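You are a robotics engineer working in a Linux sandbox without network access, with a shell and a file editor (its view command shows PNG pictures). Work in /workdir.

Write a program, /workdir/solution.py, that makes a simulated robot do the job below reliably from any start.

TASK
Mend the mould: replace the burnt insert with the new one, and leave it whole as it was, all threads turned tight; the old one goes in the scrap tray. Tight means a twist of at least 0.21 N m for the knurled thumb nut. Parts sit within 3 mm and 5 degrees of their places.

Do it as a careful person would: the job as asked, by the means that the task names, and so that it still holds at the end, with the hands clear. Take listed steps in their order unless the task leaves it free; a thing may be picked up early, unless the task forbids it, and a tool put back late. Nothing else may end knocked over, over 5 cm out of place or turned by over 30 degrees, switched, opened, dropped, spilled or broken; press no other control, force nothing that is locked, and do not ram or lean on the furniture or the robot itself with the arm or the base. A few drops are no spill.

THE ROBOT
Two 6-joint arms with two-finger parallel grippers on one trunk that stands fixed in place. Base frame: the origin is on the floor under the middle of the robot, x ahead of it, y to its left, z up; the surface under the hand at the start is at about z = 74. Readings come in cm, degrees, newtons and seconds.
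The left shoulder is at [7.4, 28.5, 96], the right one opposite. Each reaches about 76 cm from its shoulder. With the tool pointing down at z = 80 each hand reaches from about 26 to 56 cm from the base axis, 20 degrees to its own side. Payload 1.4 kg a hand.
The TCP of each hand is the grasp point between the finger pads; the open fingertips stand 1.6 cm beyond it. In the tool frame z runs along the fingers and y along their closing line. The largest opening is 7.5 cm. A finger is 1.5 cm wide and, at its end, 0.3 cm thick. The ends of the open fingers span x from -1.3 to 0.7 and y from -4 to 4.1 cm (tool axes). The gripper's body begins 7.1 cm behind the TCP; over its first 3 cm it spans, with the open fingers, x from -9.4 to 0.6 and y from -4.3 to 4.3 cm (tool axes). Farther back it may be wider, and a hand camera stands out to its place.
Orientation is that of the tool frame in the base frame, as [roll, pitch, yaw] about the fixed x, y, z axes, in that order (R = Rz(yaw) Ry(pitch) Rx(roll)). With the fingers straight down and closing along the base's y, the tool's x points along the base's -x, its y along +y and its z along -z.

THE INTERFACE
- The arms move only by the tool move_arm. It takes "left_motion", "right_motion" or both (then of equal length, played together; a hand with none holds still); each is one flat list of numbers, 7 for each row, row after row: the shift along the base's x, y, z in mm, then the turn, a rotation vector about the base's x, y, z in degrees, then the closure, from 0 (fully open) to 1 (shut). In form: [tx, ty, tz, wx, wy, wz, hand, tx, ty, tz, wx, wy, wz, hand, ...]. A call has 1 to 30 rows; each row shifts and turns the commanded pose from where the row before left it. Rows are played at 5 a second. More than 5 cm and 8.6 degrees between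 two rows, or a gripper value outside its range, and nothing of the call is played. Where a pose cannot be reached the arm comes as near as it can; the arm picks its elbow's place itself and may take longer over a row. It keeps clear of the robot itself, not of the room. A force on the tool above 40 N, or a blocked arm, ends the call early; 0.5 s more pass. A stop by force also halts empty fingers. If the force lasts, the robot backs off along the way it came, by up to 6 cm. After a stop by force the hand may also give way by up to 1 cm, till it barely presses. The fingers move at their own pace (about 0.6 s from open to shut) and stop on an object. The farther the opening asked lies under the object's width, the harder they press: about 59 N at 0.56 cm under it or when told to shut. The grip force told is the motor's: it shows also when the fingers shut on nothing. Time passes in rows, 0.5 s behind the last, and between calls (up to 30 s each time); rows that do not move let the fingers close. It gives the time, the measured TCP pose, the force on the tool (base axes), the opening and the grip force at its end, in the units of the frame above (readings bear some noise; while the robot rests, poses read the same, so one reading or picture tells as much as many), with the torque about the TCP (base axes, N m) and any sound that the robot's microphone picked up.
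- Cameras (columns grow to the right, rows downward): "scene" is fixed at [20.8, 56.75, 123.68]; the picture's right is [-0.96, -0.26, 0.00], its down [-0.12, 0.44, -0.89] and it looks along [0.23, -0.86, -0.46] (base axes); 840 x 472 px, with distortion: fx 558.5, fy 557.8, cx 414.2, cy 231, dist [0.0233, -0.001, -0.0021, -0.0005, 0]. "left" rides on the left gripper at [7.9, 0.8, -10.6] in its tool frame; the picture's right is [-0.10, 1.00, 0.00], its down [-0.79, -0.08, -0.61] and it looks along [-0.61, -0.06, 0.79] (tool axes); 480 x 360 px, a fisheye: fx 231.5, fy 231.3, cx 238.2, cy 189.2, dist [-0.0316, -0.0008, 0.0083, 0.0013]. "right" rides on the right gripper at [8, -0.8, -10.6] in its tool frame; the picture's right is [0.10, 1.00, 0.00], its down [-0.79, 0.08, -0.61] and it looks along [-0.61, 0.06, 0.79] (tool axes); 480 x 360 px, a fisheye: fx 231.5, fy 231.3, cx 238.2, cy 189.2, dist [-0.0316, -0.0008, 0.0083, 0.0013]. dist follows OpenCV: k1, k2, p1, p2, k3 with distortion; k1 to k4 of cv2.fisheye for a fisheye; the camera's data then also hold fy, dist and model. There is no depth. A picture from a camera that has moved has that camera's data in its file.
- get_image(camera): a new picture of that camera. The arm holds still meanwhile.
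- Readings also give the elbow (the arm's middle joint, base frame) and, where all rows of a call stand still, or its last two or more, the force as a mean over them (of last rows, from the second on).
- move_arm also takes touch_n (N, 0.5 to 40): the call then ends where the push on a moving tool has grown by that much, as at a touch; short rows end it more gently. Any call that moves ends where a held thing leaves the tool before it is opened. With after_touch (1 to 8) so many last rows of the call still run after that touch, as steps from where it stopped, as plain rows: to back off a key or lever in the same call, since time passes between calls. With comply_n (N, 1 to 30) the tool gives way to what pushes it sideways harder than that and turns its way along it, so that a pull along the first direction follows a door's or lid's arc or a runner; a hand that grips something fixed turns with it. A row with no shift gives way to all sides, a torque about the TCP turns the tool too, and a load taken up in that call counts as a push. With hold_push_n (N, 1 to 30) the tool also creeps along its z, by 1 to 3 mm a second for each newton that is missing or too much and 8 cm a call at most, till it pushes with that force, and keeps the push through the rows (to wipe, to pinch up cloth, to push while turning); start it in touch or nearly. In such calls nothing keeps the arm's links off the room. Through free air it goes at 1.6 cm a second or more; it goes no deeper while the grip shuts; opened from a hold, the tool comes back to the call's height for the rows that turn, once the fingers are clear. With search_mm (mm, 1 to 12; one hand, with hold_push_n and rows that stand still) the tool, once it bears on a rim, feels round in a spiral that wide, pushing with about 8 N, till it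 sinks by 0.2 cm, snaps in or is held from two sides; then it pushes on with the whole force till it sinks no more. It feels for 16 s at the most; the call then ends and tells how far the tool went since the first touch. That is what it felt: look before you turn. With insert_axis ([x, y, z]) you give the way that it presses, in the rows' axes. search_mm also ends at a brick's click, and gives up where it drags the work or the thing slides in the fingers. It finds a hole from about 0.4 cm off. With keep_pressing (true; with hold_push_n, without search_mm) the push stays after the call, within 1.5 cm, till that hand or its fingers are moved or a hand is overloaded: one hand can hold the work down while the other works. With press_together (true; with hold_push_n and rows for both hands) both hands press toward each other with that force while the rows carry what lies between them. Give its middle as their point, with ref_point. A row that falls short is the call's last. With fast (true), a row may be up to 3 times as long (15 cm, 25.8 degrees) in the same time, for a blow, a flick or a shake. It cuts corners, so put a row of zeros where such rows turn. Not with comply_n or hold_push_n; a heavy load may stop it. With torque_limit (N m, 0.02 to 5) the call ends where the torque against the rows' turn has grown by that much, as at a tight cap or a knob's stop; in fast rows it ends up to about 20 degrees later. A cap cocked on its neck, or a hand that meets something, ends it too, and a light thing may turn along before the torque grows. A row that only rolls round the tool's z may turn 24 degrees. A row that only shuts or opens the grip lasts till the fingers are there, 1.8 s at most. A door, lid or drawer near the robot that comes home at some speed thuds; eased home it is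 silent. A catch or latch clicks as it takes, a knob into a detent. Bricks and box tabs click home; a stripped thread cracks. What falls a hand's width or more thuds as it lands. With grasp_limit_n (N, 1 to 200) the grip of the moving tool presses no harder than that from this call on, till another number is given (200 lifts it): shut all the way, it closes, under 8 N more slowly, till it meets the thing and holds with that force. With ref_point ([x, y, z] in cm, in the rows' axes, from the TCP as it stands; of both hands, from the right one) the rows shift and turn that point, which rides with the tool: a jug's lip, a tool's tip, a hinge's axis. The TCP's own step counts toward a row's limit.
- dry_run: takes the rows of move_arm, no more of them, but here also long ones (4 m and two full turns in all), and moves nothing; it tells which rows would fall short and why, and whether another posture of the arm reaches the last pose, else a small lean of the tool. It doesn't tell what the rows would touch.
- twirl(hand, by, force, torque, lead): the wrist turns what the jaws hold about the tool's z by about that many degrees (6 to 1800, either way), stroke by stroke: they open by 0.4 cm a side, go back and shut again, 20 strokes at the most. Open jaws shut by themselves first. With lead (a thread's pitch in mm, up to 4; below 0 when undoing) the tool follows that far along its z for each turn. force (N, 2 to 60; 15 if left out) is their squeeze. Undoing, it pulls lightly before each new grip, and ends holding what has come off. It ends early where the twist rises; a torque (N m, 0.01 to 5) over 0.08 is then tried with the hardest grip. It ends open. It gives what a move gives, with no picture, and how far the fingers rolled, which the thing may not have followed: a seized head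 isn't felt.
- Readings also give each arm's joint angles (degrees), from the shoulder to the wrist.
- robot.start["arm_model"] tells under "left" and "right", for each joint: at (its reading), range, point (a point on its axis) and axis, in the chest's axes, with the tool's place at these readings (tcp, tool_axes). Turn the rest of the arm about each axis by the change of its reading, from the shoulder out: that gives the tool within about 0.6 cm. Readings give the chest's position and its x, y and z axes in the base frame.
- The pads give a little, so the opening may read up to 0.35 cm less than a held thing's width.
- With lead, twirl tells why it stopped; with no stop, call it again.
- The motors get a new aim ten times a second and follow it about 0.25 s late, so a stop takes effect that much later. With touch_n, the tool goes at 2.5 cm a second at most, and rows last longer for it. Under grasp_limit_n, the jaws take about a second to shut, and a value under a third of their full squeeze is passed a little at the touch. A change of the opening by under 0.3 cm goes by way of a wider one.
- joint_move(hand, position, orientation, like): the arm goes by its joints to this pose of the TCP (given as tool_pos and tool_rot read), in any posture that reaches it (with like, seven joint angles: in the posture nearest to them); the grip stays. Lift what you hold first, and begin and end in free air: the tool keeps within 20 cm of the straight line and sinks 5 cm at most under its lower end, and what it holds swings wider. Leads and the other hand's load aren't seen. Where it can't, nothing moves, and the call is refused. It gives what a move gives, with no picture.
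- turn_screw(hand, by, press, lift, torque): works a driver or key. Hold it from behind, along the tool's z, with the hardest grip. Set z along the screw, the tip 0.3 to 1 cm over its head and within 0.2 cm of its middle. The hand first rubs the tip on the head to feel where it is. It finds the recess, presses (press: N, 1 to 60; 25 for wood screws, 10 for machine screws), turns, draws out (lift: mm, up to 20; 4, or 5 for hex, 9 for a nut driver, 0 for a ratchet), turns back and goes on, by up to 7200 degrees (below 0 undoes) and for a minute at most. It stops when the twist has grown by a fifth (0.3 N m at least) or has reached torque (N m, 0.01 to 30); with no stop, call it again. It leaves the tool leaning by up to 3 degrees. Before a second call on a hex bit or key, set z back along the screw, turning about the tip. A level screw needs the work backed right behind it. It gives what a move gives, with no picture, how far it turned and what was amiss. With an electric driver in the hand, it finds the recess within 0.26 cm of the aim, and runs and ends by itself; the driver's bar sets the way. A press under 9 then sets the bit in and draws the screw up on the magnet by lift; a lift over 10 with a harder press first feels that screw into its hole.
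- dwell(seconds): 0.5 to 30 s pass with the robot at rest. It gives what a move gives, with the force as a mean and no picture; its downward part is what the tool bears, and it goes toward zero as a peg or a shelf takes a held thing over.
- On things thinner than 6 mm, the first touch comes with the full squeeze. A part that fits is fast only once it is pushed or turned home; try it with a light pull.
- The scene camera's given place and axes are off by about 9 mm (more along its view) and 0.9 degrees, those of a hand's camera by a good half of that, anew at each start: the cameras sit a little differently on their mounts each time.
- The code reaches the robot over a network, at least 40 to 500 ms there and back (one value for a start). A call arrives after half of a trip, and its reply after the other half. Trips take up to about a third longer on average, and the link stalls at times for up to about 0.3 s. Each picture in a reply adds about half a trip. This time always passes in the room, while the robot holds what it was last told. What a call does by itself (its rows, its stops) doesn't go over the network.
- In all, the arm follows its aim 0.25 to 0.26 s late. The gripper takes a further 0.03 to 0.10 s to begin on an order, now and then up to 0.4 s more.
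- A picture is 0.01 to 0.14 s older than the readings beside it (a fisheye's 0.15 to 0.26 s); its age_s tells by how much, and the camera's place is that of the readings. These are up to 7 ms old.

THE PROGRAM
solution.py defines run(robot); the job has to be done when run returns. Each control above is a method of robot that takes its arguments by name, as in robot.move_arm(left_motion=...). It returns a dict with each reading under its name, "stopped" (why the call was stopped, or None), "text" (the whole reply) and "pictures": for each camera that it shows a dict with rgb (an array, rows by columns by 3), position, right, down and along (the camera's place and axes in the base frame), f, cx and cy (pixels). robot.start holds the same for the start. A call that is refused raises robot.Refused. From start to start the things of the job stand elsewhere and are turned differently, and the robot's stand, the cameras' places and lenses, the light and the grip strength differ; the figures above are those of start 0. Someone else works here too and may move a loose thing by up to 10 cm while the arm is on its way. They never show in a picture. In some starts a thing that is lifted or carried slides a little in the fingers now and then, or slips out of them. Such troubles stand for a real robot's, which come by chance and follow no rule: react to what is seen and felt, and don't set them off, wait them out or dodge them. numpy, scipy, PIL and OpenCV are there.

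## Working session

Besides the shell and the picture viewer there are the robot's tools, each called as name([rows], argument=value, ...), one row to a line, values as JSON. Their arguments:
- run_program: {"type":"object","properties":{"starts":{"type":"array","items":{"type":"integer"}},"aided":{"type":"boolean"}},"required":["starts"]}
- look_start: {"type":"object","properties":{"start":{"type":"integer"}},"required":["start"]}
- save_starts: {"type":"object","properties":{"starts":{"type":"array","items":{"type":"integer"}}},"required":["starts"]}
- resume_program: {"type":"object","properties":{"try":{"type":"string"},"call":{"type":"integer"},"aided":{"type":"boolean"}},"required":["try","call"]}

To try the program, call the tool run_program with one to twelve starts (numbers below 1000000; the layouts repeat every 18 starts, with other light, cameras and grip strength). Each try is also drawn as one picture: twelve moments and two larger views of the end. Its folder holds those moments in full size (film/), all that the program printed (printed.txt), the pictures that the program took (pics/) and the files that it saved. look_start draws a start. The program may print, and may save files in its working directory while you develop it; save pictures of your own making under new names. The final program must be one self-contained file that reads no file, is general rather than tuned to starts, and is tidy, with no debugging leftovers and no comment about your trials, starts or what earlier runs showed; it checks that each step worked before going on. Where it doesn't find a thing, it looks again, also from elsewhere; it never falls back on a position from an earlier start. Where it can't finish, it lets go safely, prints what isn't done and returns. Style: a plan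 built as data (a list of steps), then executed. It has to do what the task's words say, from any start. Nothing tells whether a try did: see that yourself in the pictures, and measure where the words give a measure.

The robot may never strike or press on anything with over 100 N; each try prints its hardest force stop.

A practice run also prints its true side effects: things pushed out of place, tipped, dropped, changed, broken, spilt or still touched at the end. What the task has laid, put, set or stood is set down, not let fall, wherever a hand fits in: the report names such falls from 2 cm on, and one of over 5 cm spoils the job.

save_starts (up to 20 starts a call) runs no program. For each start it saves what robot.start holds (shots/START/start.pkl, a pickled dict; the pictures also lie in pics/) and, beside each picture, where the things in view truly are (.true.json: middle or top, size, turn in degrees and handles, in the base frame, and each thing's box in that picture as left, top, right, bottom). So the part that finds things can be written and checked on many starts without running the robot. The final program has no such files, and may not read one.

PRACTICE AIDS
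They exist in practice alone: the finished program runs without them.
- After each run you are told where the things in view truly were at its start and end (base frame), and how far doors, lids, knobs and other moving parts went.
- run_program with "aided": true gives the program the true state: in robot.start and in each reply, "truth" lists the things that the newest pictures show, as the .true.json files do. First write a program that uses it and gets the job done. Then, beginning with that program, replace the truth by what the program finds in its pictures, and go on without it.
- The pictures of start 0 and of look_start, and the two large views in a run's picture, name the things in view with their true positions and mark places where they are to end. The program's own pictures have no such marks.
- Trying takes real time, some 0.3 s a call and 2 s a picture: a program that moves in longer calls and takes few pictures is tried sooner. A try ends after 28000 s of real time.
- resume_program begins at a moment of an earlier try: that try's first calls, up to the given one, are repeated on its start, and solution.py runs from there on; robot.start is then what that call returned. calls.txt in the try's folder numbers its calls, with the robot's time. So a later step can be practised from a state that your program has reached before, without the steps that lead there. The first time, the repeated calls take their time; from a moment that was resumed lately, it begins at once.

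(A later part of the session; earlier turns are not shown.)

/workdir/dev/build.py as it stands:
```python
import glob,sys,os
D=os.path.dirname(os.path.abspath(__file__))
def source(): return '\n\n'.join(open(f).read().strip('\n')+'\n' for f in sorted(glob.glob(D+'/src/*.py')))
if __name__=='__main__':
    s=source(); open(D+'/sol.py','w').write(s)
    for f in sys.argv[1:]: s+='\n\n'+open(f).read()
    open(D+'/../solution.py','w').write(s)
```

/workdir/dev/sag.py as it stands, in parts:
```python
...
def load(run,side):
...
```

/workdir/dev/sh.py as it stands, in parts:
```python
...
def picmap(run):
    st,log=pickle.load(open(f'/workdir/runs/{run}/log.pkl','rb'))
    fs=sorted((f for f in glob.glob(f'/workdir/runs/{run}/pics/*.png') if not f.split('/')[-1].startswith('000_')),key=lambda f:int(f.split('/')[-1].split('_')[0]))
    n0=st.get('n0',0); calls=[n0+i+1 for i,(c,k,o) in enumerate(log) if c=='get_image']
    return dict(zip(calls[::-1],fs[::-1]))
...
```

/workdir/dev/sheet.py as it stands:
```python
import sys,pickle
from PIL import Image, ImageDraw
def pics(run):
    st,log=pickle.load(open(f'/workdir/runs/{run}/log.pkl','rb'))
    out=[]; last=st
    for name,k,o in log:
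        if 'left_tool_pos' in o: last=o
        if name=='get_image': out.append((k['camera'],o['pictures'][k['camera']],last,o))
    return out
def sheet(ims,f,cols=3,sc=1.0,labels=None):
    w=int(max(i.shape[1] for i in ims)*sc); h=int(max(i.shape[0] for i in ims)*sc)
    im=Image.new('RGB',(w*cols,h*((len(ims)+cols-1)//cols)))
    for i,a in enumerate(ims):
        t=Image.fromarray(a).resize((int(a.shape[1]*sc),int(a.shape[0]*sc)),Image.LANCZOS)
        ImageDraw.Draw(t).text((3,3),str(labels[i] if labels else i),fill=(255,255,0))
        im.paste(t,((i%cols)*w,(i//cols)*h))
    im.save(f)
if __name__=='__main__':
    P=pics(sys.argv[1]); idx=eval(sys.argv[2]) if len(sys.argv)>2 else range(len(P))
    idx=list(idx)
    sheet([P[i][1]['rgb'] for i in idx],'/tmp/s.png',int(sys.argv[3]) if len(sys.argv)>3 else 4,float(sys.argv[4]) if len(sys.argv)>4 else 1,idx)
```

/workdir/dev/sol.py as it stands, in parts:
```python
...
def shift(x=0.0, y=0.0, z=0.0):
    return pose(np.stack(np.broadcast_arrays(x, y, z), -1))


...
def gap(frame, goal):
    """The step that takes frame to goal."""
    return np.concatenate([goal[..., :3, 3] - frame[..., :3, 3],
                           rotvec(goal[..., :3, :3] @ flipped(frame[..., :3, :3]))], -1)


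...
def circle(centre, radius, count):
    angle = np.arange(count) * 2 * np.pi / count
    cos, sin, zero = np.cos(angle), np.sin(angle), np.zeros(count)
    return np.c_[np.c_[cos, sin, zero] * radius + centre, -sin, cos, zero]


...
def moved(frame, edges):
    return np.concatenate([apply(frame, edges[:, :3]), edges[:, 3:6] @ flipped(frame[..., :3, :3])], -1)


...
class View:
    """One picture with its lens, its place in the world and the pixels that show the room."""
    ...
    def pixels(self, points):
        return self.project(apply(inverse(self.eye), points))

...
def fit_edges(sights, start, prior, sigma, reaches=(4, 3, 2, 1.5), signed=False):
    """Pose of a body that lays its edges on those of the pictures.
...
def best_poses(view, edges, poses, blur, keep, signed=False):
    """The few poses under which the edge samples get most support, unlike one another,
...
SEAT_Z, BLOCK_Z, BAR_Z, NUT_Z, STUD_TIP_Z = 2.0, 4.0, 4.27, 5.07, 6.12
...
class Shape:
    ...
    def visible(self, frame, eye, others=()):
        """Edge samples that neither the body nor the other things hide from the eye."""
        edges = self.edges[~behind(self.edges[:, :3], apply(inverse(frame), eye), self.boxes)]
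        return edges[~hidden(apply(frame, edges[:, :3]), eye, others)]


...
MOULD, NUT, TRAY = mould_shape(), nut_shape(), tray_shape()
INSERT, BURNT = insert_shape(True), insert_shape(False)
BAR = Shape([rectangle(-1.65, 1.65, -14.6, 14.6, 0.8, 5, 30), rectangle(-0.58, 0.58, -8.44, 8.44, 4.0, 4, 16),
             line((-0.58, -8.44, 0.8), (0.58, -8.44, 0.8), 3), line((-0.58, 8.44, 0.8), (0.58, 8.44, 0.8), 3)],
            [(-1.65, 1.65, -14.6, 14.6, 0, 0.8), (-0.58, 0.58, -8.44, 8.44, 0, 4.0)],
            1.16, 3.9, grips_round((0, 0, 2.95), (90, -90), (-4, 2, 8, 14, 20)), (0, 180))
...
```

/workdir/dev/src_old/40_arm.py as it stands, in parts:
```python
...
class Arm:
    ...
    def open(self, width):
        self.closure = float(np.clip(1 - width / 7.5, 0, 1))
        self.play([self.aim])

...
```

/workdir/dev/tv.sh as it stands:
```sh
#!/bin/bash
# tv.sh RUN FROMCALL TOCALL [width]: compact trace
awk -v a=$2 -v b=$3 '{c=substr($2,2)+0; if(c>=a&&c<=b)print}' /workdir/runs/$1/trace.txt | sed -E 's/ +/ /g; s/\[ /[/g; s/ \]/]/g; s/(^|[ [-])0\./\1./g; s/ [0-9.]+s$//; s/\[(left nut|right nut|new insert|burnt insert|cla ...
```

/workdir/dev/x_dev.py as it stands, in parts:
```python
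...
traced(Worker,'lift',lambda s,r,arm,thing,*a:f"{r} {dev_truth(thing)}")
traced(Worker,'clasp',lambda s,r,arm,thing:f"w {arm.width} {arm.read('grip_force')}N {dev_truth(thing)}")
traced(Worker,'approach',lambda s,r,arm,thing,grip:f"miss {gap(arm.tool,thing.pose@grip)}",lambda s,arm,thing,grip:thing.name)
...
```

run_program(starts=[0,3,7,15,10,16], aided=true)

```text
start 0: the program ran to its end; ended at 614 s after 277 calls; force stops 0; side effects: mould nut0 is still touched; picture: runs/012_start0/film.png
truly, at the start (base frame, cm): insert middle [44.4, -9.5, 78.0], turned -90.0 degrees; insert middle [39.8, -40.1, 76.0], turned 35.0 degrees; insert middle [44.4, -24.5, 78.0], turned -90.0 degrees; insert middle [50.6, -9.5, 78.0], turned 90.0 degrees; insert middle [50.6, -17.0, 78.0], turned 90.0 degrees; insert middle [50.6, -24.5, 78.0], turned 90.0 degrees; clamp bar middle [47.5, -17.0, 80.3], turned -90.0 degrees; knurled thumb nut middle [47.5, -4.2, 80.1], turned -90.0 degrees; knurled thumb nut middle [47.5, -29.8, 80.1], turned -90.0 degrees; burnt insert middle [44.4, -17.0, 78.0], turned -90.0 degrees; mould scrap top [39.9, 7.4, 74.4], turned -72.0 degrees; jaw pad middle [25.5, 8.0, 75.7], turned -87.0 degrees; scrap tray middle [39.9, 7.4, 75.5], turned -72.0 degrees
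truly, at the end (base frame, cm): insert middle [44.4, -9.5, 78.0], turned -90.0 degrees; insert middle [44.4, -17.1, 78.0], turned -89.0 degrees; insert middle [44.4, -24.5, 78.0], turned -90.0 degrees; insert middle [50.6, -9.5, 78.0], turned 90.0 degrees; insert middle [50.6, -17.0, 78.0], turned 90.0 degrees; insert middle [50.6, -24.5, 78.0], turned 90.0 degrees; clamp bar middle [47.4, -17.0, 80.3], turned -90.0 degrees; knurled thumb nut middle [47.5, -4.2, 80.8], turned 115.0 degrees; knurled thumb nut middle [47.5, -38.1, 75.0], turned -65.0 degrees; burnt insert middle [39.1, 7.2, 76.4], turned 32.0 degrees; mould scrap top [39.9, 7.4, 74.4], turned -72.0 degrees; scrap tray middle [39.9, 7.4, 75.5], turned -72.0 degrees; leaflet middle [70.6, -13.6, 87.3], turned -94.0 degrees; jaw pad middle [25.5, 8.0, 75.7], turned -87.0 degrees; lock pin middle [34.0, 63.1, 75.6], turned -90.0 degrees; jaw pad middle [44.5, 63.5, 75.7], turned -90.0 degrees
~~^^^^^^^^^^^
  File "solution.py", line 1599, in carry_out
    step.action(mender, *step.arguments)
    ~~~~~~~~~~~^^^^^^^^^^^^^^^^^^^^^^^^^
  File "solution.py", line 1560, in screw_on
    self.clasp(arm, nut, LIGHT_SQUEEZE)
    ~~~~~~~~~~^^^^^^^^^^^^^^^^^^^^^^^^^
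  File "solution.py", line 1646, in g
    s=after(self,r,*a,**k)
TypeError: <lambda>() takes 4 positional arguments but 5 were given

start 3: the program ran to its end; ended at 710 s after 299 calls; force stops 0; side effects: mould nut0 is still touched; picture: runs/012_start3/film.png
truly, at the start (base frame, cm): insert middle [49.4, -9.5, 78.0], turned -90.0 degrees; insert middle [45.7, -37.7, 76.0], turned -46.0 degrees; insert middle [49.4, -24.5, 78.0], turned -90.0 degrees; insert middle [55.6, -9.5, 78.0], turned 90.0 degrees; insert middle [55.6, -17.0, 78.0], turned 90.0 degrees; insert middle [55.6, -24.5, 78.0], turned 90.0 degrees; clamp bar middle [52.5, -17.0, 80.3], turned -90.0 degrees; knurled thumb nut middle [52.5, -4.2, 80.1], turned -90.0 degrees; knurled thumb nut middle [52.5, -29.8, 80.1], turned -90.0 degrees; burnt insert middle [49.4, -17.0, 78.0], turned -90.0 degrees; mould scrap top [60.6, 10.9, 74.4], turned -86.0 degrees; jaw pad middle [30.5, 8.0, 75.7], turned -87.0 degrees; scrap tray middle [60.6, 10.9, 75.5], turned -86.0 degrees
truly, at the end (base frame, cm): insert middle [49.4, -9.5, 78.0], turned -90.0 degrees; insert middle [49.4, -16.9, 78.0], turned -90.0 degrees; insert middle [49.4, -24.5, 78.0], turned -90.0 degrees; insert middle [55.6, -9.5, 78.0], turned 90.0 degrees; insert middle [55.6, -17.0, 78.0], turned 90.0 degrees; insert middle [55.6, -24.5, 78.0], turned 90.0 degrees; clamp bar middle [52.4, -17.1, 80.3], turned -90.0 degrees; knurled thumb nut middle [52.5, -4.2, 80.9], turned -126.0 degrees; knurled thumb nut middle [53.8, -39.6, 75.0], turned -72.0 degrees; burnt insert middle [59.6, 11.5, 76.4], turned 65.0 degrees; mould scrap top [60.6, 10.9, 74.4], turned -86.0 degrees; scrap tray middle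 [60.6, 10.9, 75.5], turned -86.0 degrees; jaw pad middle [30.5, 8.0, 75.7], turned -87.0 degrees; leaflet middle [77.6, -23.3, 87.3], turned -98.0 degrees; jaw pad middle [49.5, 63.5, 75.7], turned -90.0 degrees
~~^^^^^^^^^^^
  File "solution.py", line 1599, in carry_out
    step.action(mender, *step.arguments)
    ~~~~~~~~~~~^^^^^^^^^^^^^^^^^^^^^^^^^
  File "solution.py", line 1560, in screw_on
    self.clasp(arm, nut, LIGHT_SQUEEZE)
    ~~~~~~~~~~^^^^^^^^^^^^^^^^^^^^^^^^^
  File "solution.py", line 1646, in g
    s=after(self,r,*a,**k)
TypeError: <lambda>() takes 4 positional arguments but 5 were given

start 7: the program ran to its end; ended at 645 s after 278 calls; force stops 0; side effects: mould nut0 is still touched; picture: runs/012_start7/film.png
truly, at the start (base frame, cm): insert middle [44.4, 5.5, 78.0], turned -90.0 degrees; insert middle [32.6, 7.8, 76.0], turned 75.0 degrees; insert middle [44.4, -9.5, 78.0], turned -90.0 degrees; insert middle [50.6, 5.5, 78.0], turned 90.0 degrees; insert middle [50.6, -2.0, 78.0], turned 90.0 degrees; insert middle [50.6, -9.5, 78.0], turned 90.0 degrees; clamp bar middle [47.5, -2.0, 80.3], turned -90.0 degrees; knurled thumb nut middle [47.5, 10.8, 80.1], turned -90.0 degrees; knurled thumb nut middle [47.5, -14.8, 80.1], turned -90.0 degrees; burnt insert middle [44.4, -2.0, 78.0], turned -90.0 degrees; mould scrap top [39.4, 27.9, 74.4], turned -117.0 degrees; jaw pad middle [25.5, 23.0, 75.7], turned -87.0 degrees; scrap tray middle [39.4, 27.9, 75.5], turned -117.0 degrees
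truly, at the end (base frame, cm): insert middle [44.4, 5.5, 78.0], turned -90.0 degrees; insert middle [44.4, -2.0, 78.0], turned -90.0 degrees; insert middle [44.4, -9.5, 78.0], turned -90.0 degrees; insert middle [50.6, 5.5, 78.0], turned 90.0 degrees; insert middle [50.6, -2.0, 78.0], turned 90.0 degrees; insert middle [50.6, -9.5, 78.0], turned 90.0 degrees; clamp bar middle [47.4, -2.0, 80.3], turned -90.0 degrees; knurled thumb nut middle [47.5, 10.8, 80.8], turned 100.0 degrees; knurled thumb nut middle [48.5, -24.1, 75.0], turned -70.0 degrees; burnt insert middle [39.2, 28.1, 76.4], turned 3.0 degrees; mould scrap top [39.4, 27.9, 74.4], turned -117.0 degrees; scrap tray middle [39.4, 27.9, 75.5], turned -117.0 degrees; jaw pad middle [25.5, 23.0, 75.7], turned -87.0 degrees; leaflet middle [74.1, -11.8, 87.3], turned -102.0 degrees; black-tipped post strap middle [45.3, -55.5, 75.9], turned 0.0 degrees; pasted negative plate middle [45.3, -63.5, 81.6], turned 0.0 degrees
~~^^^^^^^^^^^
  File "solution.py", line 1599, in carry_out
    step.action(mender, *step.arguments)
    ~~~~~~~~~~~^^^^^^^^^^^^^^^^^^^^^^^^^
  File "solution.py", line 1560, in screw_on
    self.clasp(arm, nut, LIGHT_SQUEEZE)
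    ~~~~~~~~~~^^^^^^^^^^^^^^^^^^^^^^^^^
  File "solution.py", line 1646, in g
    s=after(self,r,*a,**k)
TypeError: <lambda>() takes 4 positional arguments but 5 were given

start 15: the program ran to its end; ended at 758 s after 376 calls; force stops 0; side effects: none; picture: runs/012_start15/film.png
truly, at the start (base frame, cm): insert middle [44.4, -4.5, 78.0], turned -90.0 degrees; insert middle [61.0, -17.7, 76.0], turned -48.0 degrees; insert middle [44.4, -19.5, 78.0], turned -90.0 degrees; insert middle [50.6, -4.5, 78.0], turned 90.0 degrees; insert middle [50.6, -12.0, 78.0], turned 90.0 degrees; insert middle [50.6, -19.5, 78.0], turned 90.0 degrees; clamp bar middle [47.5, -12.0, 80.3], turned -90.0 degrees; knurled thumb nut middle [47.5, 0.8, 80.1], turned -90.0 degrees; knurled thumb nut middle [47.5, -24.8, 80.1], turned -90.0 degrees; burnt insert middle [44.4, -12.0, 78.0], turned -90.0 degrees; mould scrap top [49.4, 16.8, 74.4], turned -65.0 degrees; jaw pad middle [25.5, 13.0, 75.7], turned -87.0 degrees; scrap tray middle [49.4, 16.8, 75.5], turned -65.0 degrees
truly, at the end (base frame, cm): insert middle [44.4, -4.5, 78.0], turned -90.0 degrees; insert middle [44.3, -12.1, 78.0], turned -90.0 degrees; insert middle [44.4, -19.5, 78.0], turned -90.0 degrees; insert middle [50.6, -4.5, 78.0], turned 90.0 degrees; insert middle [50.6, -12.0, 78.0], turned 90.0 degrees; insert middle [50.6, -19.5, 78.0], turned 90.0 degrees; clamp bar middle [47.4, -12.1, 80.3], turned -90.0 degrees; knurled thumb nut middle [38.2, 9.4, 75.0], turned -53.0 degrees; knurled thumb nut middle [47.9, -34.8, 75.0], turned -71.0 degrees; burnt insert middle [49.8, 16.9, 76.4], turned -110.0 degrees; mould scrap top [49.4, 16.8, 74.4], turned -65.0 degrees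; jaw pad middle [25.5, 13.0, 75.7], turned -87.0 degrees; scrap tray middle [49.4, 16.8, 75.5], turned -65.0 degrees; black-tipped post strap middle [45.3, -65.5, 75.9], turned 0.0 degrees; jaw pad middle [44.5, 68.5, 75.7], turned -90.0 degrees
Trying to put the clamp bar back: the clamp bar does not sit in its place.
Trying to put the clamp bar back: the clamp bar is not where it was.
Trying to put the clamp bar back: the clamp bar is nowhere to be seen.
Trying to put the clamp bar back: the clamp bar is nowhere to be seen.
Trying to put the clamp bar back: the clamp bar is nowhere to be seen.
Trying to put the clamp bar back: the clamp bar is nowhere to be seen.
FAILED at put the clamp bar back

start 10: the program ran to its end; ended at 648 s after 285 calls; force stops 0; side effects: mould nut0 is still touched; picture: runs/012_start10/film.png
truly, at the start (base frame, cm): insert middle [49.4, -9.5, 78.0], turned -90.0 degrees; insert middle [53.1, -48.5, 76.0], turned 101.0 degrees; insert middle [49.4, -24.5, 78.0], turned -90.0 degrees; insert middle [55.6, -9.5, 78.0], turned 90.0 degrees; insert middle [55.6, -17.0, 78.0], turned 90.0 degrees; insert middle [55.6, -24.5, 78.0], turned 90.0 degrees; clamp bar middle [52.5, -17.0, 80.3], turned -90.0 degrees; knurled thumb nut middle [52.5, -4.2, 80.1], turned -90.0 degrees; knurled thumb nut middle [52.5, -29.8, 80.1], turned -90.0 degrees; burnt insert middle [49.4, -17.0, 78.0], turned -90.0 degrees; mould scrap top [46.6, 8.2, 74.4], turned -106.0 degrees; jaw pad middle [30.5, 8.0, 75.7], turned -87.0 degrees; scrap tray middle [46.6, 8.2, 75.5], turned -106.0 degrees
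truly, at the end (base frame, cm): insert middle [49.4, -9.5, 78.0], turned -90.0 degrees; insert middle [49.4, -17.0, 78.0], turned -90.0 degrees; insert middle [49.4, -24.5, 78.0], turned -90.0 degrees; insert middle [55.6, -9.5, 78.0], turned 90.0 degrees; insert middle [55.6, -17.0, 78.0], turned 90.0 degrees; insert middle [55.6, -24.5, 78.0], turned 90.0 degrees; clamp bar middle [52.4, -17.1, 80.3], turned -90.0 degrees; knurled thumb nut middle [52.5, -4.2, 80.8], turned -89.0 degrees; knurled thumb nut middle [52.3, -39.6, 75.0], turned -70.0 degrees; burnt insert middle [46.4, 8.0, 76.4], turned -46.0 degrees; mould scrap top [46.6, 8.2, 74.4], turned -106.0 degrees; scrap tray middle [46.6, 8.2, 75.5], turned -106.0 degrees; leaflet middle [74.0, -6.7, 87.3], turned -79.0 degrees; jaw pad middle [30.5, 8.0, 75.7], turned -87.0 degrees; lock pin middle [39.0, 63.1, 75.6], turned -90.0 degrees; jaw pad middle [49.5, 63.5, 75.7], turned -90.0 degrees
~~^^^^^^^^^^^
  File "solution.py", line 1599, in carry_out
    step.action(mender, *step.arguments)
    ~~~~~~~~~~~^^^^^^^^^^^^^^^^^^^^^^^^^
  File "solution.py", line 1560, in screw_on
    self.clasp(arm, nut, LIGHT_SQUEEZE)
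    ~~~~~~~~~~^^^^^^^^^^^^^^^^^^^^^^^^^
  File "solution.py", line 1646, in g
    s=after(self,r,*a,**k)
TypeError: <lambda>() takes 4 positional arguments but 5 were given

start 16: the program ran to its end; ended at 669 s after 303 calls; force stops 0; side effects: mould nut0 is still touched; picture: runs/012_start16/film.png
truly, at the start (base frame, cm): insert middle [44.4, -4.5, 78.0], turned -90.0 degrees; insert middle [37.6, -18.4, 76.0], turned 87.0 degrees; insert middle [44.4, -19.5, 78.0], turned -90.0 degrees; insert middle [50.6, -4.5, 78.0], turned 90.0 degrees; insert middle [50.6, -12.0, 78.0], turned 90.0 degrees; insert middle [50.6, -19.5, 78.0], turned 90.0 degrees; clamp bar middle [47.5, -12.0, 80.3], turned -90.0 degrees; knurled thumb nut middle [47.5, 0.8, 80.1], turned -90.0 degrees; knurled thumb nut middle [47.5, -24.8, 80.1], turned -90.0 degrees; burnt insert middle [44.4, -12.0, 78.0], turned -90.0 degrees; mould scrap top [40.4, 12.4, 74.4], turned -86.0 degrees; jaw pad middle [25.5, 13.0, 75.7], turned -87.0 degrees; scrap tray middle [40.4, 12.4, 75.5], turned -86.0 degrees; black-tipped post strap middle [45.3, -65.5, 75.9], turned 0.0 degrees; pasted negative plate middle [45.3, -73.5, 81.6], turned 0.0 degrees; pasted negative plate middle [45.3, -77.1, 81.6], turned 0.0 degrees
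truly, at the end (base frame, cm): insert middle [44.4, -4.5, 78.0], turned -90.0 degrees; insert middle [44.4, -12.1, 78.0], turned -90.0 degrees; insert middle [44.4, -19.5, 78.0], turned -90.0 degrees; insert middle [50.6, -4.5, 78.0], turned 90.0 degrees; insert middle [50.6, -12.0, 78.0], turned 90.0 degrees; insert middle [50.6, -19.5, 78.0], turned 90.0 degrees; clamp bar middle [47.4, -12.1, 80.3], turned -90.0 degrees; knurled thumb nut middle [47.5, 0.8, 80.8], turned -155.0 degrees; knurled thumb nut middle [47.4, -33.7, 75.0], turned -72.0 degrees; burnt insert middle [40.3, 12.8, 76.4], turned -11.0 degrees; mould scrap top [40.4, 12.4, 74.4], turned -86.0 degrees; scrap tray middle [40.4, 12.4, 75.5], turned -86.0 degrees; leaflet middle [71.9, -7.4, 87.3], turned -80.0 degrees; jaw pad middle [25.5, 13.0, 75.7], turned -87.0 degrees; black-tipped post strap middle [45.3, -65.5, 75.9], turned 0.0 degrees
Trying to put the clamp bar back: the clamp bar slipped out of the fingers.
~~^^^^^^^^^^^
  File "solution.py", line 1599, in carry_out
    step.action(mender, *step.arguments)
    ~~~~~~~~~~~^^^^^^^^^^^^^^^^^^^^^^^^^
  File "solution.py", line 1560, in screw_on
    self.clasp(arm, nut, LIGHT_SQUEEZE)
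    ~~~~~~~~~~^^^^^^^^^^^^^^^^^^^^^^^^^
  File "solution.py", line 1646, in g
    s=after(self,r,*a,**k)
TypeError: <lambda>() takes 4 positional arguments but 5 were given
```

```bash
cd /workdir/dev; sed -i "s/traced(Worker,'clasp',lambda s,r,arm,thing:/traced(Worker,'clasp',lambda s,r,arm,thing,*a:/" x_dev.py; for s in 0 3 7 15 10 16; do echo "== $s"; grep -E "STEP|TROUBLE|learn_bias|seated" ../runs/012_start$s/trace.txt | sed -E 's/ +/ /g; s/STEP ([0-9]).*/S\1/; s/ -> //; s/\[ /[/' | cut -c1-75 | tr '\n' '|'; echo; done
```

```text
== 0
 0.0 c0 S0| 49.5 c37 S1| 90.5 c58 learn_bias[0.03 0.04 -0.03]| 195.6 c95 S2| 233.9 c115 learn_bias[0.02 0.01 0.03]| 340.5 c152 S3| 373.1 c169 S4| 405.0 c186 S5| 481.7 c217 seatedFalse [-0.4 -0.01 1.99 -0.04 0.88 0.1 ]| 497.7 c221 seatedTrue [-0.02 -0.08 0.09 -0.17 -0.2 0.28]| 500.1 c223 S6| 536.0 c241 seatedTrue [-0.06 0.06 0.01 0.3 0.18 0.11]| 538.4 c243 S7| 584.5 c264 seatedFalse [-0.1 -0.29 0.19 -0.22 0.64 -0.2 ]| 590.0 c266 seatedFalse [-0.18 -0.12 0.2 0.09 0.45 0.03]| 597.6 c271 seatedFalse [-0.05 -0.12 0.18 -0.17 0.48 -0.15]| 603.2 c273 seatedTrue [0.01 0.04 -0.05 0.21 0.53 -0.07]|
== 3
 0.0 c0 S0| 58.7 c37 S1| 105.9 c58 learn_bias[0. 0.04 -0.03]| 220.7 c95 S2| 264.8 c117 learn_bias[-0. 0.04 0.01]| 424.8 c177 S3| 455.1 c192 S4| 553.3 c228 S5| 593.9 c246 seatedTrue [-0.02 0.06 0.07 -0.18 0.05 0.35]| 596.7 c248 S6| 644.5 c271 seatedFalse [-0.15 -0.14 1.8 -0.08 0.25 -0.16]| 656.0 c274 seatedTrue [-0.05 -0.04 -0.03 0.04 -0.05 -0.03]| 659.1 c276 S7| 700.2 c295 seatedTrue [0.01 0.01 -0.02 -0.16 0.15 0.21]|
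== 7
 0.0 c0 S0| 54.3 c37 S1| 101.8 c59 learn_bias[-0.05 0.1 -0.11]| 211.1 c96 S2| 258.2 c118 learn_bias[0.06 0.11 -0.09]| 367.4 c155 S3| 403.4 c172 S4| 442.6 c190 S5| 504.2 c215 seatedTrue [0.01 0.03 0. -0.19 -0.06 -0.03]| 506.7 c217 S6| 542.1 c234 seatedTrue [-0.04 0.06 -0.02 0.17 -0.27 -0.12]| 544.7 c236 S7| 619.6 c267 seatedFalse [-0.13 -0.06 0.24 -0.04 0.14 -0.05]| 625.4 c269 seatedFalse [-0.35 -0.05 0.25 0.44 0.46 -0.22]| 633.6 c274 seatedTrue [-0. -0.04 0.02 0.15 0.5 0.06]|
== 15
 0.0 c0 S0| 49.6 c37 S1| 91.6 c58 learn_bias[0.01 0.04 -0.04]| 198.9 c95 S2| 242.5 c116 learn_bias[0.04 0.07 -0.06]| 349.8 c153 S3| 380.8 c169 S4| 467.7 c206 S5| 504.5 c224 seatedFalse [-0.37 -0.2 1.86 -0.35 0.58 0.15]| 510.3 c226 seatedFalse [0.02 -0.06 1.62 0.25 -0.15 0.31]| 524.9 c235 seatedFalse [-0.35 -0.27 1.87 -0.41 0.8 0.23]| 530.7 c237 seatedFalse [0.31 -0.12 1.46 -0.24 -0.18 -0.09]| 542.1 c244 seatedFalse [-0.66 -0.33 1.92 -0.56 0.73 -0.19]| 548.1 c246 seatedFalse [-0.58 -0.05 1.92 -0.65 0.55 -0. ]| 562.6 c253 seatedTrue [0.16 -0.1 -0.08 -0.43 0.57 0.28]| 565.0 c255 S6| 595.6 c271 seatedFalse [-0.1 -0.02 1.64 0.06 0.31 -0.12]| 611.7 c275 seatedTrue [-0.08 0.08 -0.03 0.15 0.18 0.05]| 614.1 c277 TROUBLE the clamp bar does not sit in its place| 616.7 c280 TROUBLE the clamp bar is not where it was| 649.7 c303 TROUBLE the clamp bar is nowhere to be seen| 684.9 c327 TROUBLE the clamp bar is nowhere to be seen| 719.7 c351 TROUBLE the clamp bar is nowhere to be seen| 754.6 c375 TROUBLE the clamp bar is nowhere to be seen|
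== 10
 0.0 c0 S0| 53.6 c37 S1| 101.1 c59 learn_bias[0.02 0.04 -0.04]| 212.0 c96 S2| 251.0 c117 learn_bias[-0.02 -0.03 0.06]| 402.0 c174 S3| 430.9 c189 S4| 467.1 c207 S5| 551.6 c239 seatedTrue [0.04 -0.05 0.06 -0.14 0.01 -0.05]| 554.2 c241 S6| 589.5 c258 seatedTrue [-0.07 0.07 -0.05 0.25 0.29 0.2 ]| 592.2 c260 S7| 638.6 c281 seatedTrue [0. 0.05 -0.03 0.23 0.12 -0.29]|
== 16
 0.0 c0 S0| 52.6 c37 S1| 95.9 c58 learn_bias[0. 0.03 -0.03]| 204.6 c95 S2| 244.2 c116 learn_bias[0.07 0.04 -0.06]| 379.4 c165 S3| 412.2 c181 S4| 444.6 c198 S5| 521.2 c230 seatedTrue [-0.1 -0.06 0.08 -0.27 -0.11 -0.04]| 523.7 c232 S6| 543.7 c242 TROUBLE the clamp bar slipped out of the fingers| 588.6 c266 seatedTrue [-0.05 -0.03 -0.03 0.18 0.32 -0.04]| 591.1 c268 S7| 659.8 c299 seatedTrue [0. 0. -0. -0.14 -0.19 0.32]|
```

```bash
cd /workdir/dev; ./tv.sh 012_start15 268 282 230; echo; ./tv.sh 012_start16 232 258 230
```

```text
c268 settle -> miss [. .04 .14 .08 -.07 -.28] lead [-.06 -.08 .1 -.11 .08 -.15]
c269 look r [47.35 -11.45 84.37] yaw 91 tilt 8 .84/233 [-. -.06 -.03 -.21 .15 -.04] hold True [-.01 -.01 .03 .15 -.08 .03] [T [47.4, -12.2, 82.6] yaw -90.0 tilt 1 est-true [.09 .1 -.08] lean .2]
c270 lower -> [1.85 .35 8. 4.] 1.59 off [-.14 .01 1.59 .06 .37 -.1] F [1.1 .4 -4.1]
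c271 look r [47.27 -11.39 83.75] yaw 91 tilt 8 .85/234 [.03 -.03 .04 .12 -.16 -.15] hold True [-. . -.02 -.12 .12 -.11] [T [47.4, -12.1, 81.9] yaw -90.0 tilt 0 est-true [.01 .08 .01] lean .3]
c271 seated -> False [-.1 -.02 1.64 .06 .31 -.12]
c274 lower -> [1.64 .6 18. 6.] -.02 off [-.08 .08 -.02 .16 .11 -.06] F [-1. -1.3 -2.2]
c275 look r [47.29 -11.3 82.09] yaw 91 tilt 8 .82/217 [.01 -. .01 -.07 .05 -.] hold True [-.01 .01 .02 -.04 -.06 -.1] [T [47.4, -12.1, 80.3] yaw -90.0 tilt 0 est-true [.03 .18 -.06] lean .2]
c275 seated -> True [-.08 .08 -.03 .15 .18 .05]
c277 look r [47.37 -11.31 84.75] yaw 91 tilt 8 .85/253 [.04 -.07 -.01 -.01 .14 .12]
c277 measure_rise -> [. -.04 .39 -.97 -.19 .23] clamp bar:0.79/70 [T [47.4, -12.1, 80.3] yaw -90.0 tilt 0 est-true [.03 .18 -.06] lean .2]
c277 TROUBLE the clamp bar does not sit in its place
c277 recover 
c277 route -> clamp bar right cost .0 direct True from [47.25 -11.37 82.01] yaw 91 tilt 8 to [47.32 -11.44 82.04] yaw 91 tilt 8
c277 approach clamp bar
c280 look r [47.17 -11.42 84.95] yaw 91 tilt 8 .85/259 [-.01 .01 .04 .01 -.05 -.04]
c280 locate -> False clamp bar:0.00/0 [T [47.4, -12.1, 80.3] yaw -90.0 tilt 0 est-true [.03 .18 -.06] lean .2]
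c280 TROUBLE the clamp bar is not where it was
c280 recover 

c232 look r [43.39 -12.14 82.72] yaw -3 tilt 7 .96/340 [-. .02 -.06 .03 -.01 .08]
c232 measure_rise -> [-. -.03 .02 .06 -.63 .23] new insert:0.98/48 [T [44.4, -12.1, 78.0] yaw -90.0 tilt 0 est-true [-.11 .04 .08] lean .3]
c232 STEP 6 put the clamp bar back
c232 route -> clamp bar right cost .0 direct True from [27.85 -12.32 77.71] yaw 86 tilt 8 to [47.38 -12.59 82.04] yaw 86 tilt 8
c232 approach clamp bar
c235 look r [27.93 -12.54 81.14] yaw 86 tilt 8 .95/313 [.03 -.11 .07 -.12 .07 -.11]
c235 locate -> True clamp bar:0.83/86 [T [27.9, -13.2, 76.0] yaw -90.0 tilt 0 est-true [.08 .49 -.1] lean .4]
c236 settle -> miss [.05 .07 .03 .1 -.06 .08] lead [.02 .03 .01 .05 -.03 .04]
c237 look r [27.81 -11.88 80.81] yaw 86 tilt 8 .95/289 [-. .09 -.03 -. -.07 .08]
c237 locate -> True clamp bar:0.92/85 [T [27.9, -13.2, 76.0] yaw -90.0 tilt 0 est-true [.08 .09 -.03] lean .1]
c238 settle -> miss [-.02 .06 .02 .17 . .03] lead [.01 .07 .03 .13 -.03 .06]
c239 look r [27.8 -12.33 80.9] yaw 86 tilt 8 .96/302 [-.06 .05 -.01 .02 .02 .08]
c239 locate -> True clamp bar:0.89/84 [T [27.9, -13.2, 76.0] yaw -90.0 tilt 0 est-true [.09 .07 -.04] lean .2]
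c240 approach -> miss [.01 -.05 -.05 -.21 .01 -.26]
c241 clasp -> w 1.19 41.5N [T [27.9, -13.2, 76.0] yaw -90.0 tilt 0 est-true [.09 .07 -.04] lean .2]
c242 !! ['stopped in row 12 (right hand): the held thing left the tool; the commanded pose is now the measured one']
c242 TROUBLE the clamp bar slipped out of the fingers
c242 recover 
c246 look r [43.85 -11.69 96.22] yaw 20 tilt 8 .94/490 [-.01 .15 .08 . .19 .14]
c248 locate -> True clamp bar:0.95/104 [T [27.9, -13.3, 76.0] yaw -90.0 tilt 0 est-true [-.02 .04 .06] lean .0]
c248 look r [34.27 -8.17 95.88] yaw 15 tilt -5 .94/399 [.09 -.04 .03 .03 -.02 -.07]
c248 route -> clamp bar right cost 9.0 direct True from [27.72 -12.47 77.83] yaw 86 tilt 8 to [47.38 -12.59 82.04] yaw 86 tilt 8
c248 approach clamp bar
c251 look r [27.8 -12.66 81.] yaw 86 tilt 8 .96/312 [.06 -.11 .02 .04 -.09 -.11]
c251 locate -> True clamp bar:0.88/82 [T [27.9, -13.3, 76.0] yaw -90.0 tilt 0 est-true [.03 .03 -.01] lean .2]
c252 settle -> miss [-.02 .02 -.04 -.15 -.09 .1] lead [-.01 .01 -.02 -.08 -.05 .05]
c253 look r [27.77 -12.42 80.99] yaw 86 tilt 8 .96/306 [-.02 .08 -.01 -.12 .02 .13]
c253 locate -> True clamp bar:0.94/87 [T [27.9, -13.3, 76.0] yaw -90.0 tilt 0 est-true [.04 .03 .01] lean .1]
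c254 approach -> miss [.01 -.04 .02 .07 .11 -.24]
c255 clasp -> w 1.22 38.5N [T [27.9, -13.3, 76.0] yaw -90.0 tilt 0 est-true [.04 .03 .01] lean .1]
c257 look r [27.8 -12.52 80.19] yaw 86 tilt 8 .97/289 [-.03 .01 -.03 .08 .04 .05] hold True [-.02 .04 -.02 -. .13 .08] [T [27.9, -13.3, 78.5] yaw -90.0 tilt 0 est-true [.02 .01 -.06] lean .2]
c257 lift -> True [T [27.9, -13.3, 78.5] yaw -90.0 tilt 0 est-true [.02 .01 -.06] lean .2]
c257 seat clamp bar
```

```bash
cd /workdir/dev; ./tv.sh 012_start15 218 254 220
```

```text
c218 look r [60.11 -17.55 80.55] yaw 43 tilt 20 .91/242 [.01 -.04 -.1 -.09 .06 .] hold True [.17 .05 .17 -.19 -.15 .33] [T [61.0, -17.8, 78.5] yaw -48.0 tilt 0 est-true [.1 .12 -.03] lean .5]
c218 lift -> True [T [61.0, -17.8, 78.5] yaw -48.0 tilt 0 est-true [.1 .12 -.03] lean .5]
c218 seat new insert
c220 look r [43.11 -11.23 84.15] yaw 1 tilt 20 .92/327 [-.08 -.06 -.03 -.06 .14 .07] hold True [-.1 -.02 .11 .31 .25 -.52] [T [44.3, -12.0, 82.1] yaw -90.0 tilt 1 est-true [.31 .05 -.11] lean .1]
c221 settle -> miss [-.03 -.07 -.05 -.19 .08 .02] lead [-.01 -.03 -.02 -.09 .04 .01]
c222 look r [43.01 -11.19 82.82] yaw 0 tilt 20 .91/330 [.09 .01 .01 .08 -.06 -.15] hold True [.02 -.02 -.01 .2 .21 .03] [T [44.2, -12.0, 80.8] yaw -91.0 tilt 1 est-true [.3 .07 -.13] lean .1]
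c223 lower -> [2. .35 8. 4.] 1.81 off [-.32 -.22 1.81 -.36 .58 -.05] F [-.7 . -2.9]
c224 look r [42.64 -11.44 81.98] yaw 1 tilt 20 .87/309 [.01 .02 .01 .04 -.05 .09] hold True [.04 -. -.06 -.01 .05 -.11] [T [43.8, -12.2, 80.0] yaw -90.0 tilt 1 est-true [.25 .01 -.14] lean .7]
c224 seated -> False [-.37 -.2 1.86 -.35 .58 .15]
c225 lower -> [1.86 .6 18. 6.] 1.57 off [.15 -.02 1.57 -.16 -.32 .35] F [1.9 .3 -3.6]
c226 look r [43.11 -11.35 81.63] yaw 1 tilt 21 .87/311 [.02 -.08 -.03 -.06 .05 -.12] hold True [.11 .04 -.14 -.47 .11 .08] [T [44.3, -12.1, 79.6] yaw -90.0 tilt 0 est-true [.11 .03 .02] lean .3]
c226 seated -> False [.02 -.06 1.62 .25 -.15 .31]
c228 settle -> miss [-.05 -.05 -.03 .06 .17 -.01] lead [-.04 -.06 -.04 -.07 .13 .01]
c229 look r [43.14 -11.2 82.65] yaw 0 tilt 21 .91/329 [-.02 .01 . .06 .09 .01] hold True [-.1 -.01 .13 .14 .05 .09] [T [44.3, -12.0, 80.7] yaw -90.0 tilt 0 est-true [.28 .06 -.15] lean .1]
c230 settle -> miss [-.03 -.03 .18 .17 .13 -.05] lead [-.06 -.08 .05 .02 .19 -.02]
c231 look r [42.95 -11.21 82.48] yaw 1 tilt 21 .91/330 [-.05 .02 -.03 -.04 .05 .08] hold True [-.03 -.02 .07 .19 .1 -.09] [T [44.1, -12.0, 80.5] yaw -90.0 tilt 0 est-true [.34 .04 -.17] lean .4]
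c232 settle -> miss [.01 -.01 -.05 -.13 .08 -.06] lead [-.05 -.08 .03 -.04 .23 -.05]
c233 look r [42.87 -11.19 82.74] yaw 1 tilt 21 .91/331 [-.02 .06 -.06 -.04 -.01 .03] hold True [.01 -. -.03 .15 .03 .07] [T [44.1, -12.0, 80.7] yaw -90.0 tilt 0 est-true [.25 .07 -.08] lean .1]
c234 lower -> [2. .35 8. 4.] 1.74 off [-.38 -.26 1.74 -.37 .96 .09] F [. .1 -3.2]
c235 look r [42.66 -11.5 81.98] yaw 1 tilt 20 .87/311 [.05 -.04 .1 .02 -.14 -.01] hold True [.01 -.01 -.03 .01 -.01 -.16] [T [43.8, -12.3, 80.0] yaw -90.0 tilt 1 est-true [.28 .05 -.14] lean .9]
c235 seated -> False [-.35 -.27 1.87 -.41 .8 .23]
c236 lower -> [1.87 .6 18. 6.] 1.56 off [.16 -.17 1.56 -.15 -.1 .06] F [.2 .4 -2.6]
c237 look r [43.1 -11.36 81.65] yaw 0 tilt 21 .87/315 [.01 .01 -.01 -.06 -. -.05] hold True [-.11 -. .14 .07 -.07 .08] [T [44.3, -12.1, 79.7] yaw -90.0 tilt 0 est-true [.4 -.02 -.24] lean .3]
c237 seated -> False [.31 -.12 1.46 -.24 -.18 -.09]
c239 settle -> miss [-.07 .03 -.02 .06 -.02 .02] lead [-.08 -.06 .02 -.02 .22 -.04]
c240 look r [42.84 -11.34 82.77] yaw 0 tilt 20 .92/331 [-.03 -.05 -.05 .05 .12 -.06] hold True [.1 .02 -.12 -.15 .07 .18] [T [44.0, -12.1, 80.8] yaw -90.0 tilt 1 est-true [.29 .03 -.15] lean .3]
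c241 settle -> miss [-.06 -.01 -.17 -.01 .19 .15] lead [-.11 -.07 -.07 -.02 .32 .04]
c242 look r [42.97 -11.25 82.91] yaw 1 tilt 21 .92/332 [-.03 . .03 .04 .03 .11] hold True [-.03 -.02 .06 .33 .12 -.] [T [44.2, -12.0, 80.9] yaw -90.0 tilt 0 est-true [.29 . -.14] lean .3]
c243 lower -> [2. .35 8. 4.] 1.76 off [-.47 -.38 1.76 -.54 .96 -.09] F [.9 -.8 -2.1]
c244 look r [42.39 -11.55 81.99] yaw 1 tilt 20 .87/304 [.1 -.05 .05 -.08 -.15 -.16] hold True [.06 -. -.13 -.07 -.08 -.03] [T [43.5, -12.3, 80.0] yaw -90.0 tilt 1 est-true [.26 -.01 -.08] lean .9]
c244 seated -> False [-.66 -.33 1.92 -.56 .73 -.19]
c245 lower -> [1.92 .6 18. 6.] 1.91 off [-.34 -.23 1.91 -.56 .63 .01] F [.3 . .3]
c246 look r [42.47 -11.28 81.98] yaw 1 tilt 20 .84/296 [-.04 .05 .01 .01 -.03 .13] hold True [. . -.01 .14 -.04 .1] [T [43.6, -12.0, 80.0] yaw -90.0 tilt 1 est-true [.24 -.03 -.08] lean .9]
c246 seated -> False [-.58 -.05 1.92 -.65 .55 -.]
c248 settle -> miss [-.04 .01 -.06 -.03 .12 .03] lead [-.13 -.06 -.1 -.04 .38 .06]
c249 look r [43.16 -11.22 82.65] yaw 1 tilt 21 .93/338 [-.06 .06 -.06 .03 .17 .07] hold True [-.05 -.03 .1 .27 .05 -.11] [T [44.3, -12.0, 80.7] yaw -90.0 tilt 1 est-true [.33 .03 -.17] lean .2]
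c252 lower -> [2. .35 8. 4.] -.15 off [-.2 -.18 -.15 -.41 .6 .06] F [-.3 .2 -2.3]
c253 look r [43.18 -11.34 80.03] yaw 1 tilt 20 .90/293 [.1 -.08 .05 .01 -.12 -.07] hold True [.05 .01 -.04 -.08 .09 -.27] [T [44.3, -12.1, 78.0] yaw -90.0 tilt 1 est-true [.28 .01 -.08] lean .7]
c253 seated -> True [.16 -.1 -.08 -.43 .57 .28]
```

```bash
cd /workdir/dev; cat sh.py; for s in 0 3 7 10 16; do echo == $s; grep -B1 -E "seated" ../runs/012_start$s/trace.txt | grep "new insert" | sed -E 's/.*look (.) \[[^]]*\] (yaw -?[0-9]+ tilt -?[0-9]+).*new insert (true.*)\].*/\1 \2 \3/'; done
```

```text
import sys,glob,pickle,numpy as np
from PIL import Image
from sheet import sheet
def picmap(run):
    st,log=pickle.load(open(f'/workdir/runs/{run}/log.pkl','rb'))
    fs=sorted((f for f in glob.glob(f'/workdir/runs/{run}/pics/*.png') if not f.split('/')[-1].startswith('000_')),key=lambda f:int(f.split('/')[-1].split('_')[0]))
    n0=st.get('n0',0); calls=[n0+i+1 for i,(c,k,o) in enumerate(log) if c=='get_image']
    return dict(zip(calls[::-1],fs[::-1]))
if __name__=='__main__':
    run=sys.argv[1]; idx=eval(sys.argv[2]); M=picmap(run)
    ims=[np.array(Image.open(M[i]).convert('RGB')) for i in idx]
    if len(sys.argv)>5: x0,y0,x1,y1=eval(sys.argv[5]); ims=[i[y0:y1,x0:x1] for i in ims]
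    sheet(ims,'/tmp/s.png',int(sys.argv[3]) if len(sys.argv)>3 else 3,float(sys.argv[4]) if len(sys.argv)>4 else 1,list(idx))
== 0
r yaw 2 tilt 7 true [44.0, -17.0, 80.0] yaw -89.0 tilt 1 est-true [ 0.03 -0.01 -0.01] lean 0.9
r yaw 2 tilt 8 true [44.4, -17.1, 78.0] yaw -89.0 tilt 0 est-true [-0.03  0.03  0.09] lean 0.3
== 3
r yaw 0 tilt 8 true [49.4, -16.9, 78.0] yaw -90.0 tilt 1 est-true [-0.02 -0.03  0.07] lean 0.2
== 7
r yaw -3 tilt 2 true [44.4, -2.0, 78.0] yaw -90.0 tilt 1 est-true [0.01 0.03 0.  ] lean 0.2
== 10
r yaw -1 tilt 8 true [49.4, -17.1, 78.0] yaw -90.0 tilt 1 est-true [0.04 0.05 0.06] lean 0.1
== 16
r yaw -3 tilt 8 true [44.4, -12.1, 78.0] yaw -90.0 tilt 0 est-true [-0.11  0.04  0.08] lean 0.3
```

```bash
cd /workdir/dev; cat > ov.py <<'EOF'
"""overlay: python3 ov.py RUN "[calls]" name crop scale -> /tmp/s.png"""
import build,sys,pickle,json; exec(build.source())
from sh import picmap
from PIL import Image
from sheet import sheet
def getview(run,c,M=None):
    M=M or picmap(run); f=M[c]; j=json.load(open(f[:-4]+'.json')); j['rgb']=np.array(Image.open(f).convert('RGB')); v=View(j)
    v.eye,poses=pickle.load(open(f'/workdir/runs/{run}/views.pkl','rb'))[c]; return v,poses
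SH={'mould':MOULD,'clamp bar':BAR,'right nut':NUT,'left nut':NUT,'insert':INSERT,'new insert':INSERT,'burnt insert':BURNT,'scrap tray':TRAY}
if __name__=='__main__':
    run=sys.argv[1]; x0,y0,x1,y1=eval(sys.argv[4]); k=int(sys.argv[5]); ims=[]; cs=eval(sys.argv[2])
    for c in cs:
        v,poses=getview(run,c); im=cv2.resize(v.rgb[y0:y1,x0:x1].astype(np.uint8),None,fx=k,fy=k,interpolation=cv2.INTER_CUBIC)
        for n,P in poses:
            if sys.argv[3] in n or sys.argv[3]=='all':
                for p in v.pixels(moved(P,SH[n].visible(P,v.eye[:3,3]))[:,:3]): cv2.circle(im,tuple(np.round((p-(x0,y0)+.5)*k-.5).astype(int).tolist()),1,(255,0,255),-1)
        ims.append(im)
    sheet(ims,'/tmp/s.png',min(len(ims),int(sys.argv[6]) if len(sys.argv)>6 else 3),1,cs)
EOF
python3 ov.py 012_start15 "[222,226,237]" "new insert" "(170,120,320,280)" 4
```

```text
(no output)
```

View /tmp/s.png

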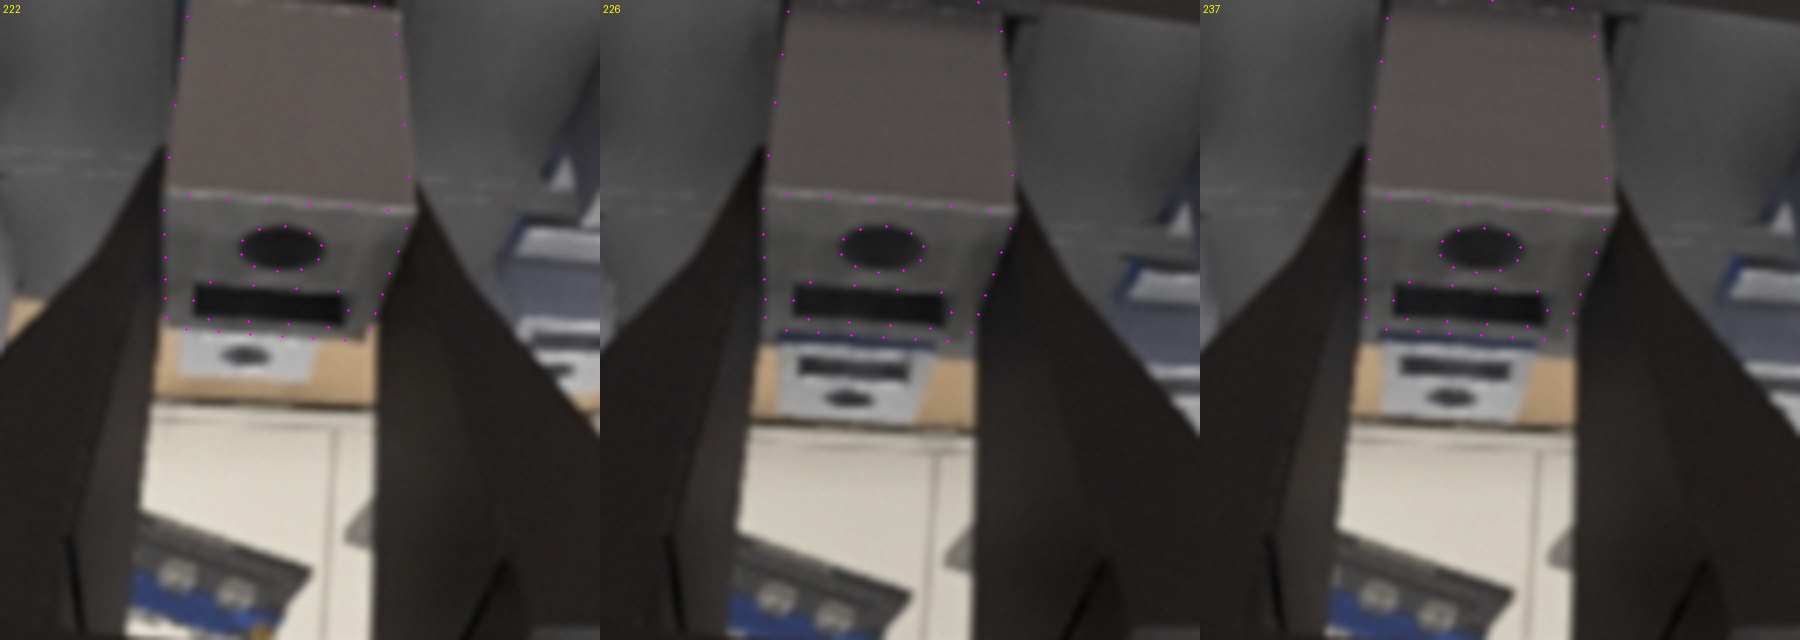

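```bash
cd /workdir/dev; python3 ov.py 012_start15 "[277]" "bar" "(0,0,480,360)" 3; cat > /tmp/mr.py <<'EOF'
import sys; sys.path.insert(0,'/workdir/dev')
from ov import *
np.set_printoptions(precision=2,suppress=True)
for run,c in (('012_start15',277),('012_start0',243),('012_start3',276),('012_start7',236),('012_start10',260),('012_start16',268)):
    v,poses=getview(run,c); P=dict(poses); home=P['mould']@shift(z=BAR_Z)
    st,log=pickle.load(open(f'/workdir/runs/{run}/log.pkl','rb'))
    e=BAR.visible(home,v.eye[:3,3]); out=[]
    for s in [home]+[f for _,f in best_poses(v,e,shift(z=np.arange(-.2,2.2,.05))@home,1.2,3)]:
        f=fit_edges([(v,lambda _:e)],s,s,(0.06, 0.06, 0.5, 1.5, 1.5, 1.5)); out.append(f"{gap(home,s)[2]:.2f}>{gap(home,f.pose)[2]:.2f} {f.share:.2f} m{f.merit:.0f}")
    print(run,out)
EOF
python3 /tmp/mr.py
```

```text
012_start15 ['0.00>-0.03 0.84 m69', '0.50>0.40 0.73 m47', '0.95>0.54 0.70 m40', '0.05>0.39 0.72 m45']
012_start0 ['0.00>-0.03 0.82 m66', '0.50>-0.01 0.84 m70', '0.95>0.33 0.77 m56', '0.00>-0.03 0.82 m66']
012_start3 ['0.00>0.21 0.83 m67', '0.25>0.19 0.84 m69', '0.65>0.20 0.80 m62', '-0.20>-0.03 0.93 m87']
012_start7 ['0.00>0.09 0.82 m66', '0.25>0.13 0.84 m70', '1.10>0.61 0.65 m32', '-0.20>0.05 0.83 m68']
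012_start10 ['0.00>-0.07 0.88 m79', '0.20>-0.07 0.88 m79', '1.00>0.63 0.69 m39', '1.45>1.34 0.53 m7']
012_start16 ['0.00>-0.08 0.82 m67', '0.35>-0.07 0.85 m73', '-0.15>-0.10 0.85 m73', '0.85>0.45 0.66 m33']
```

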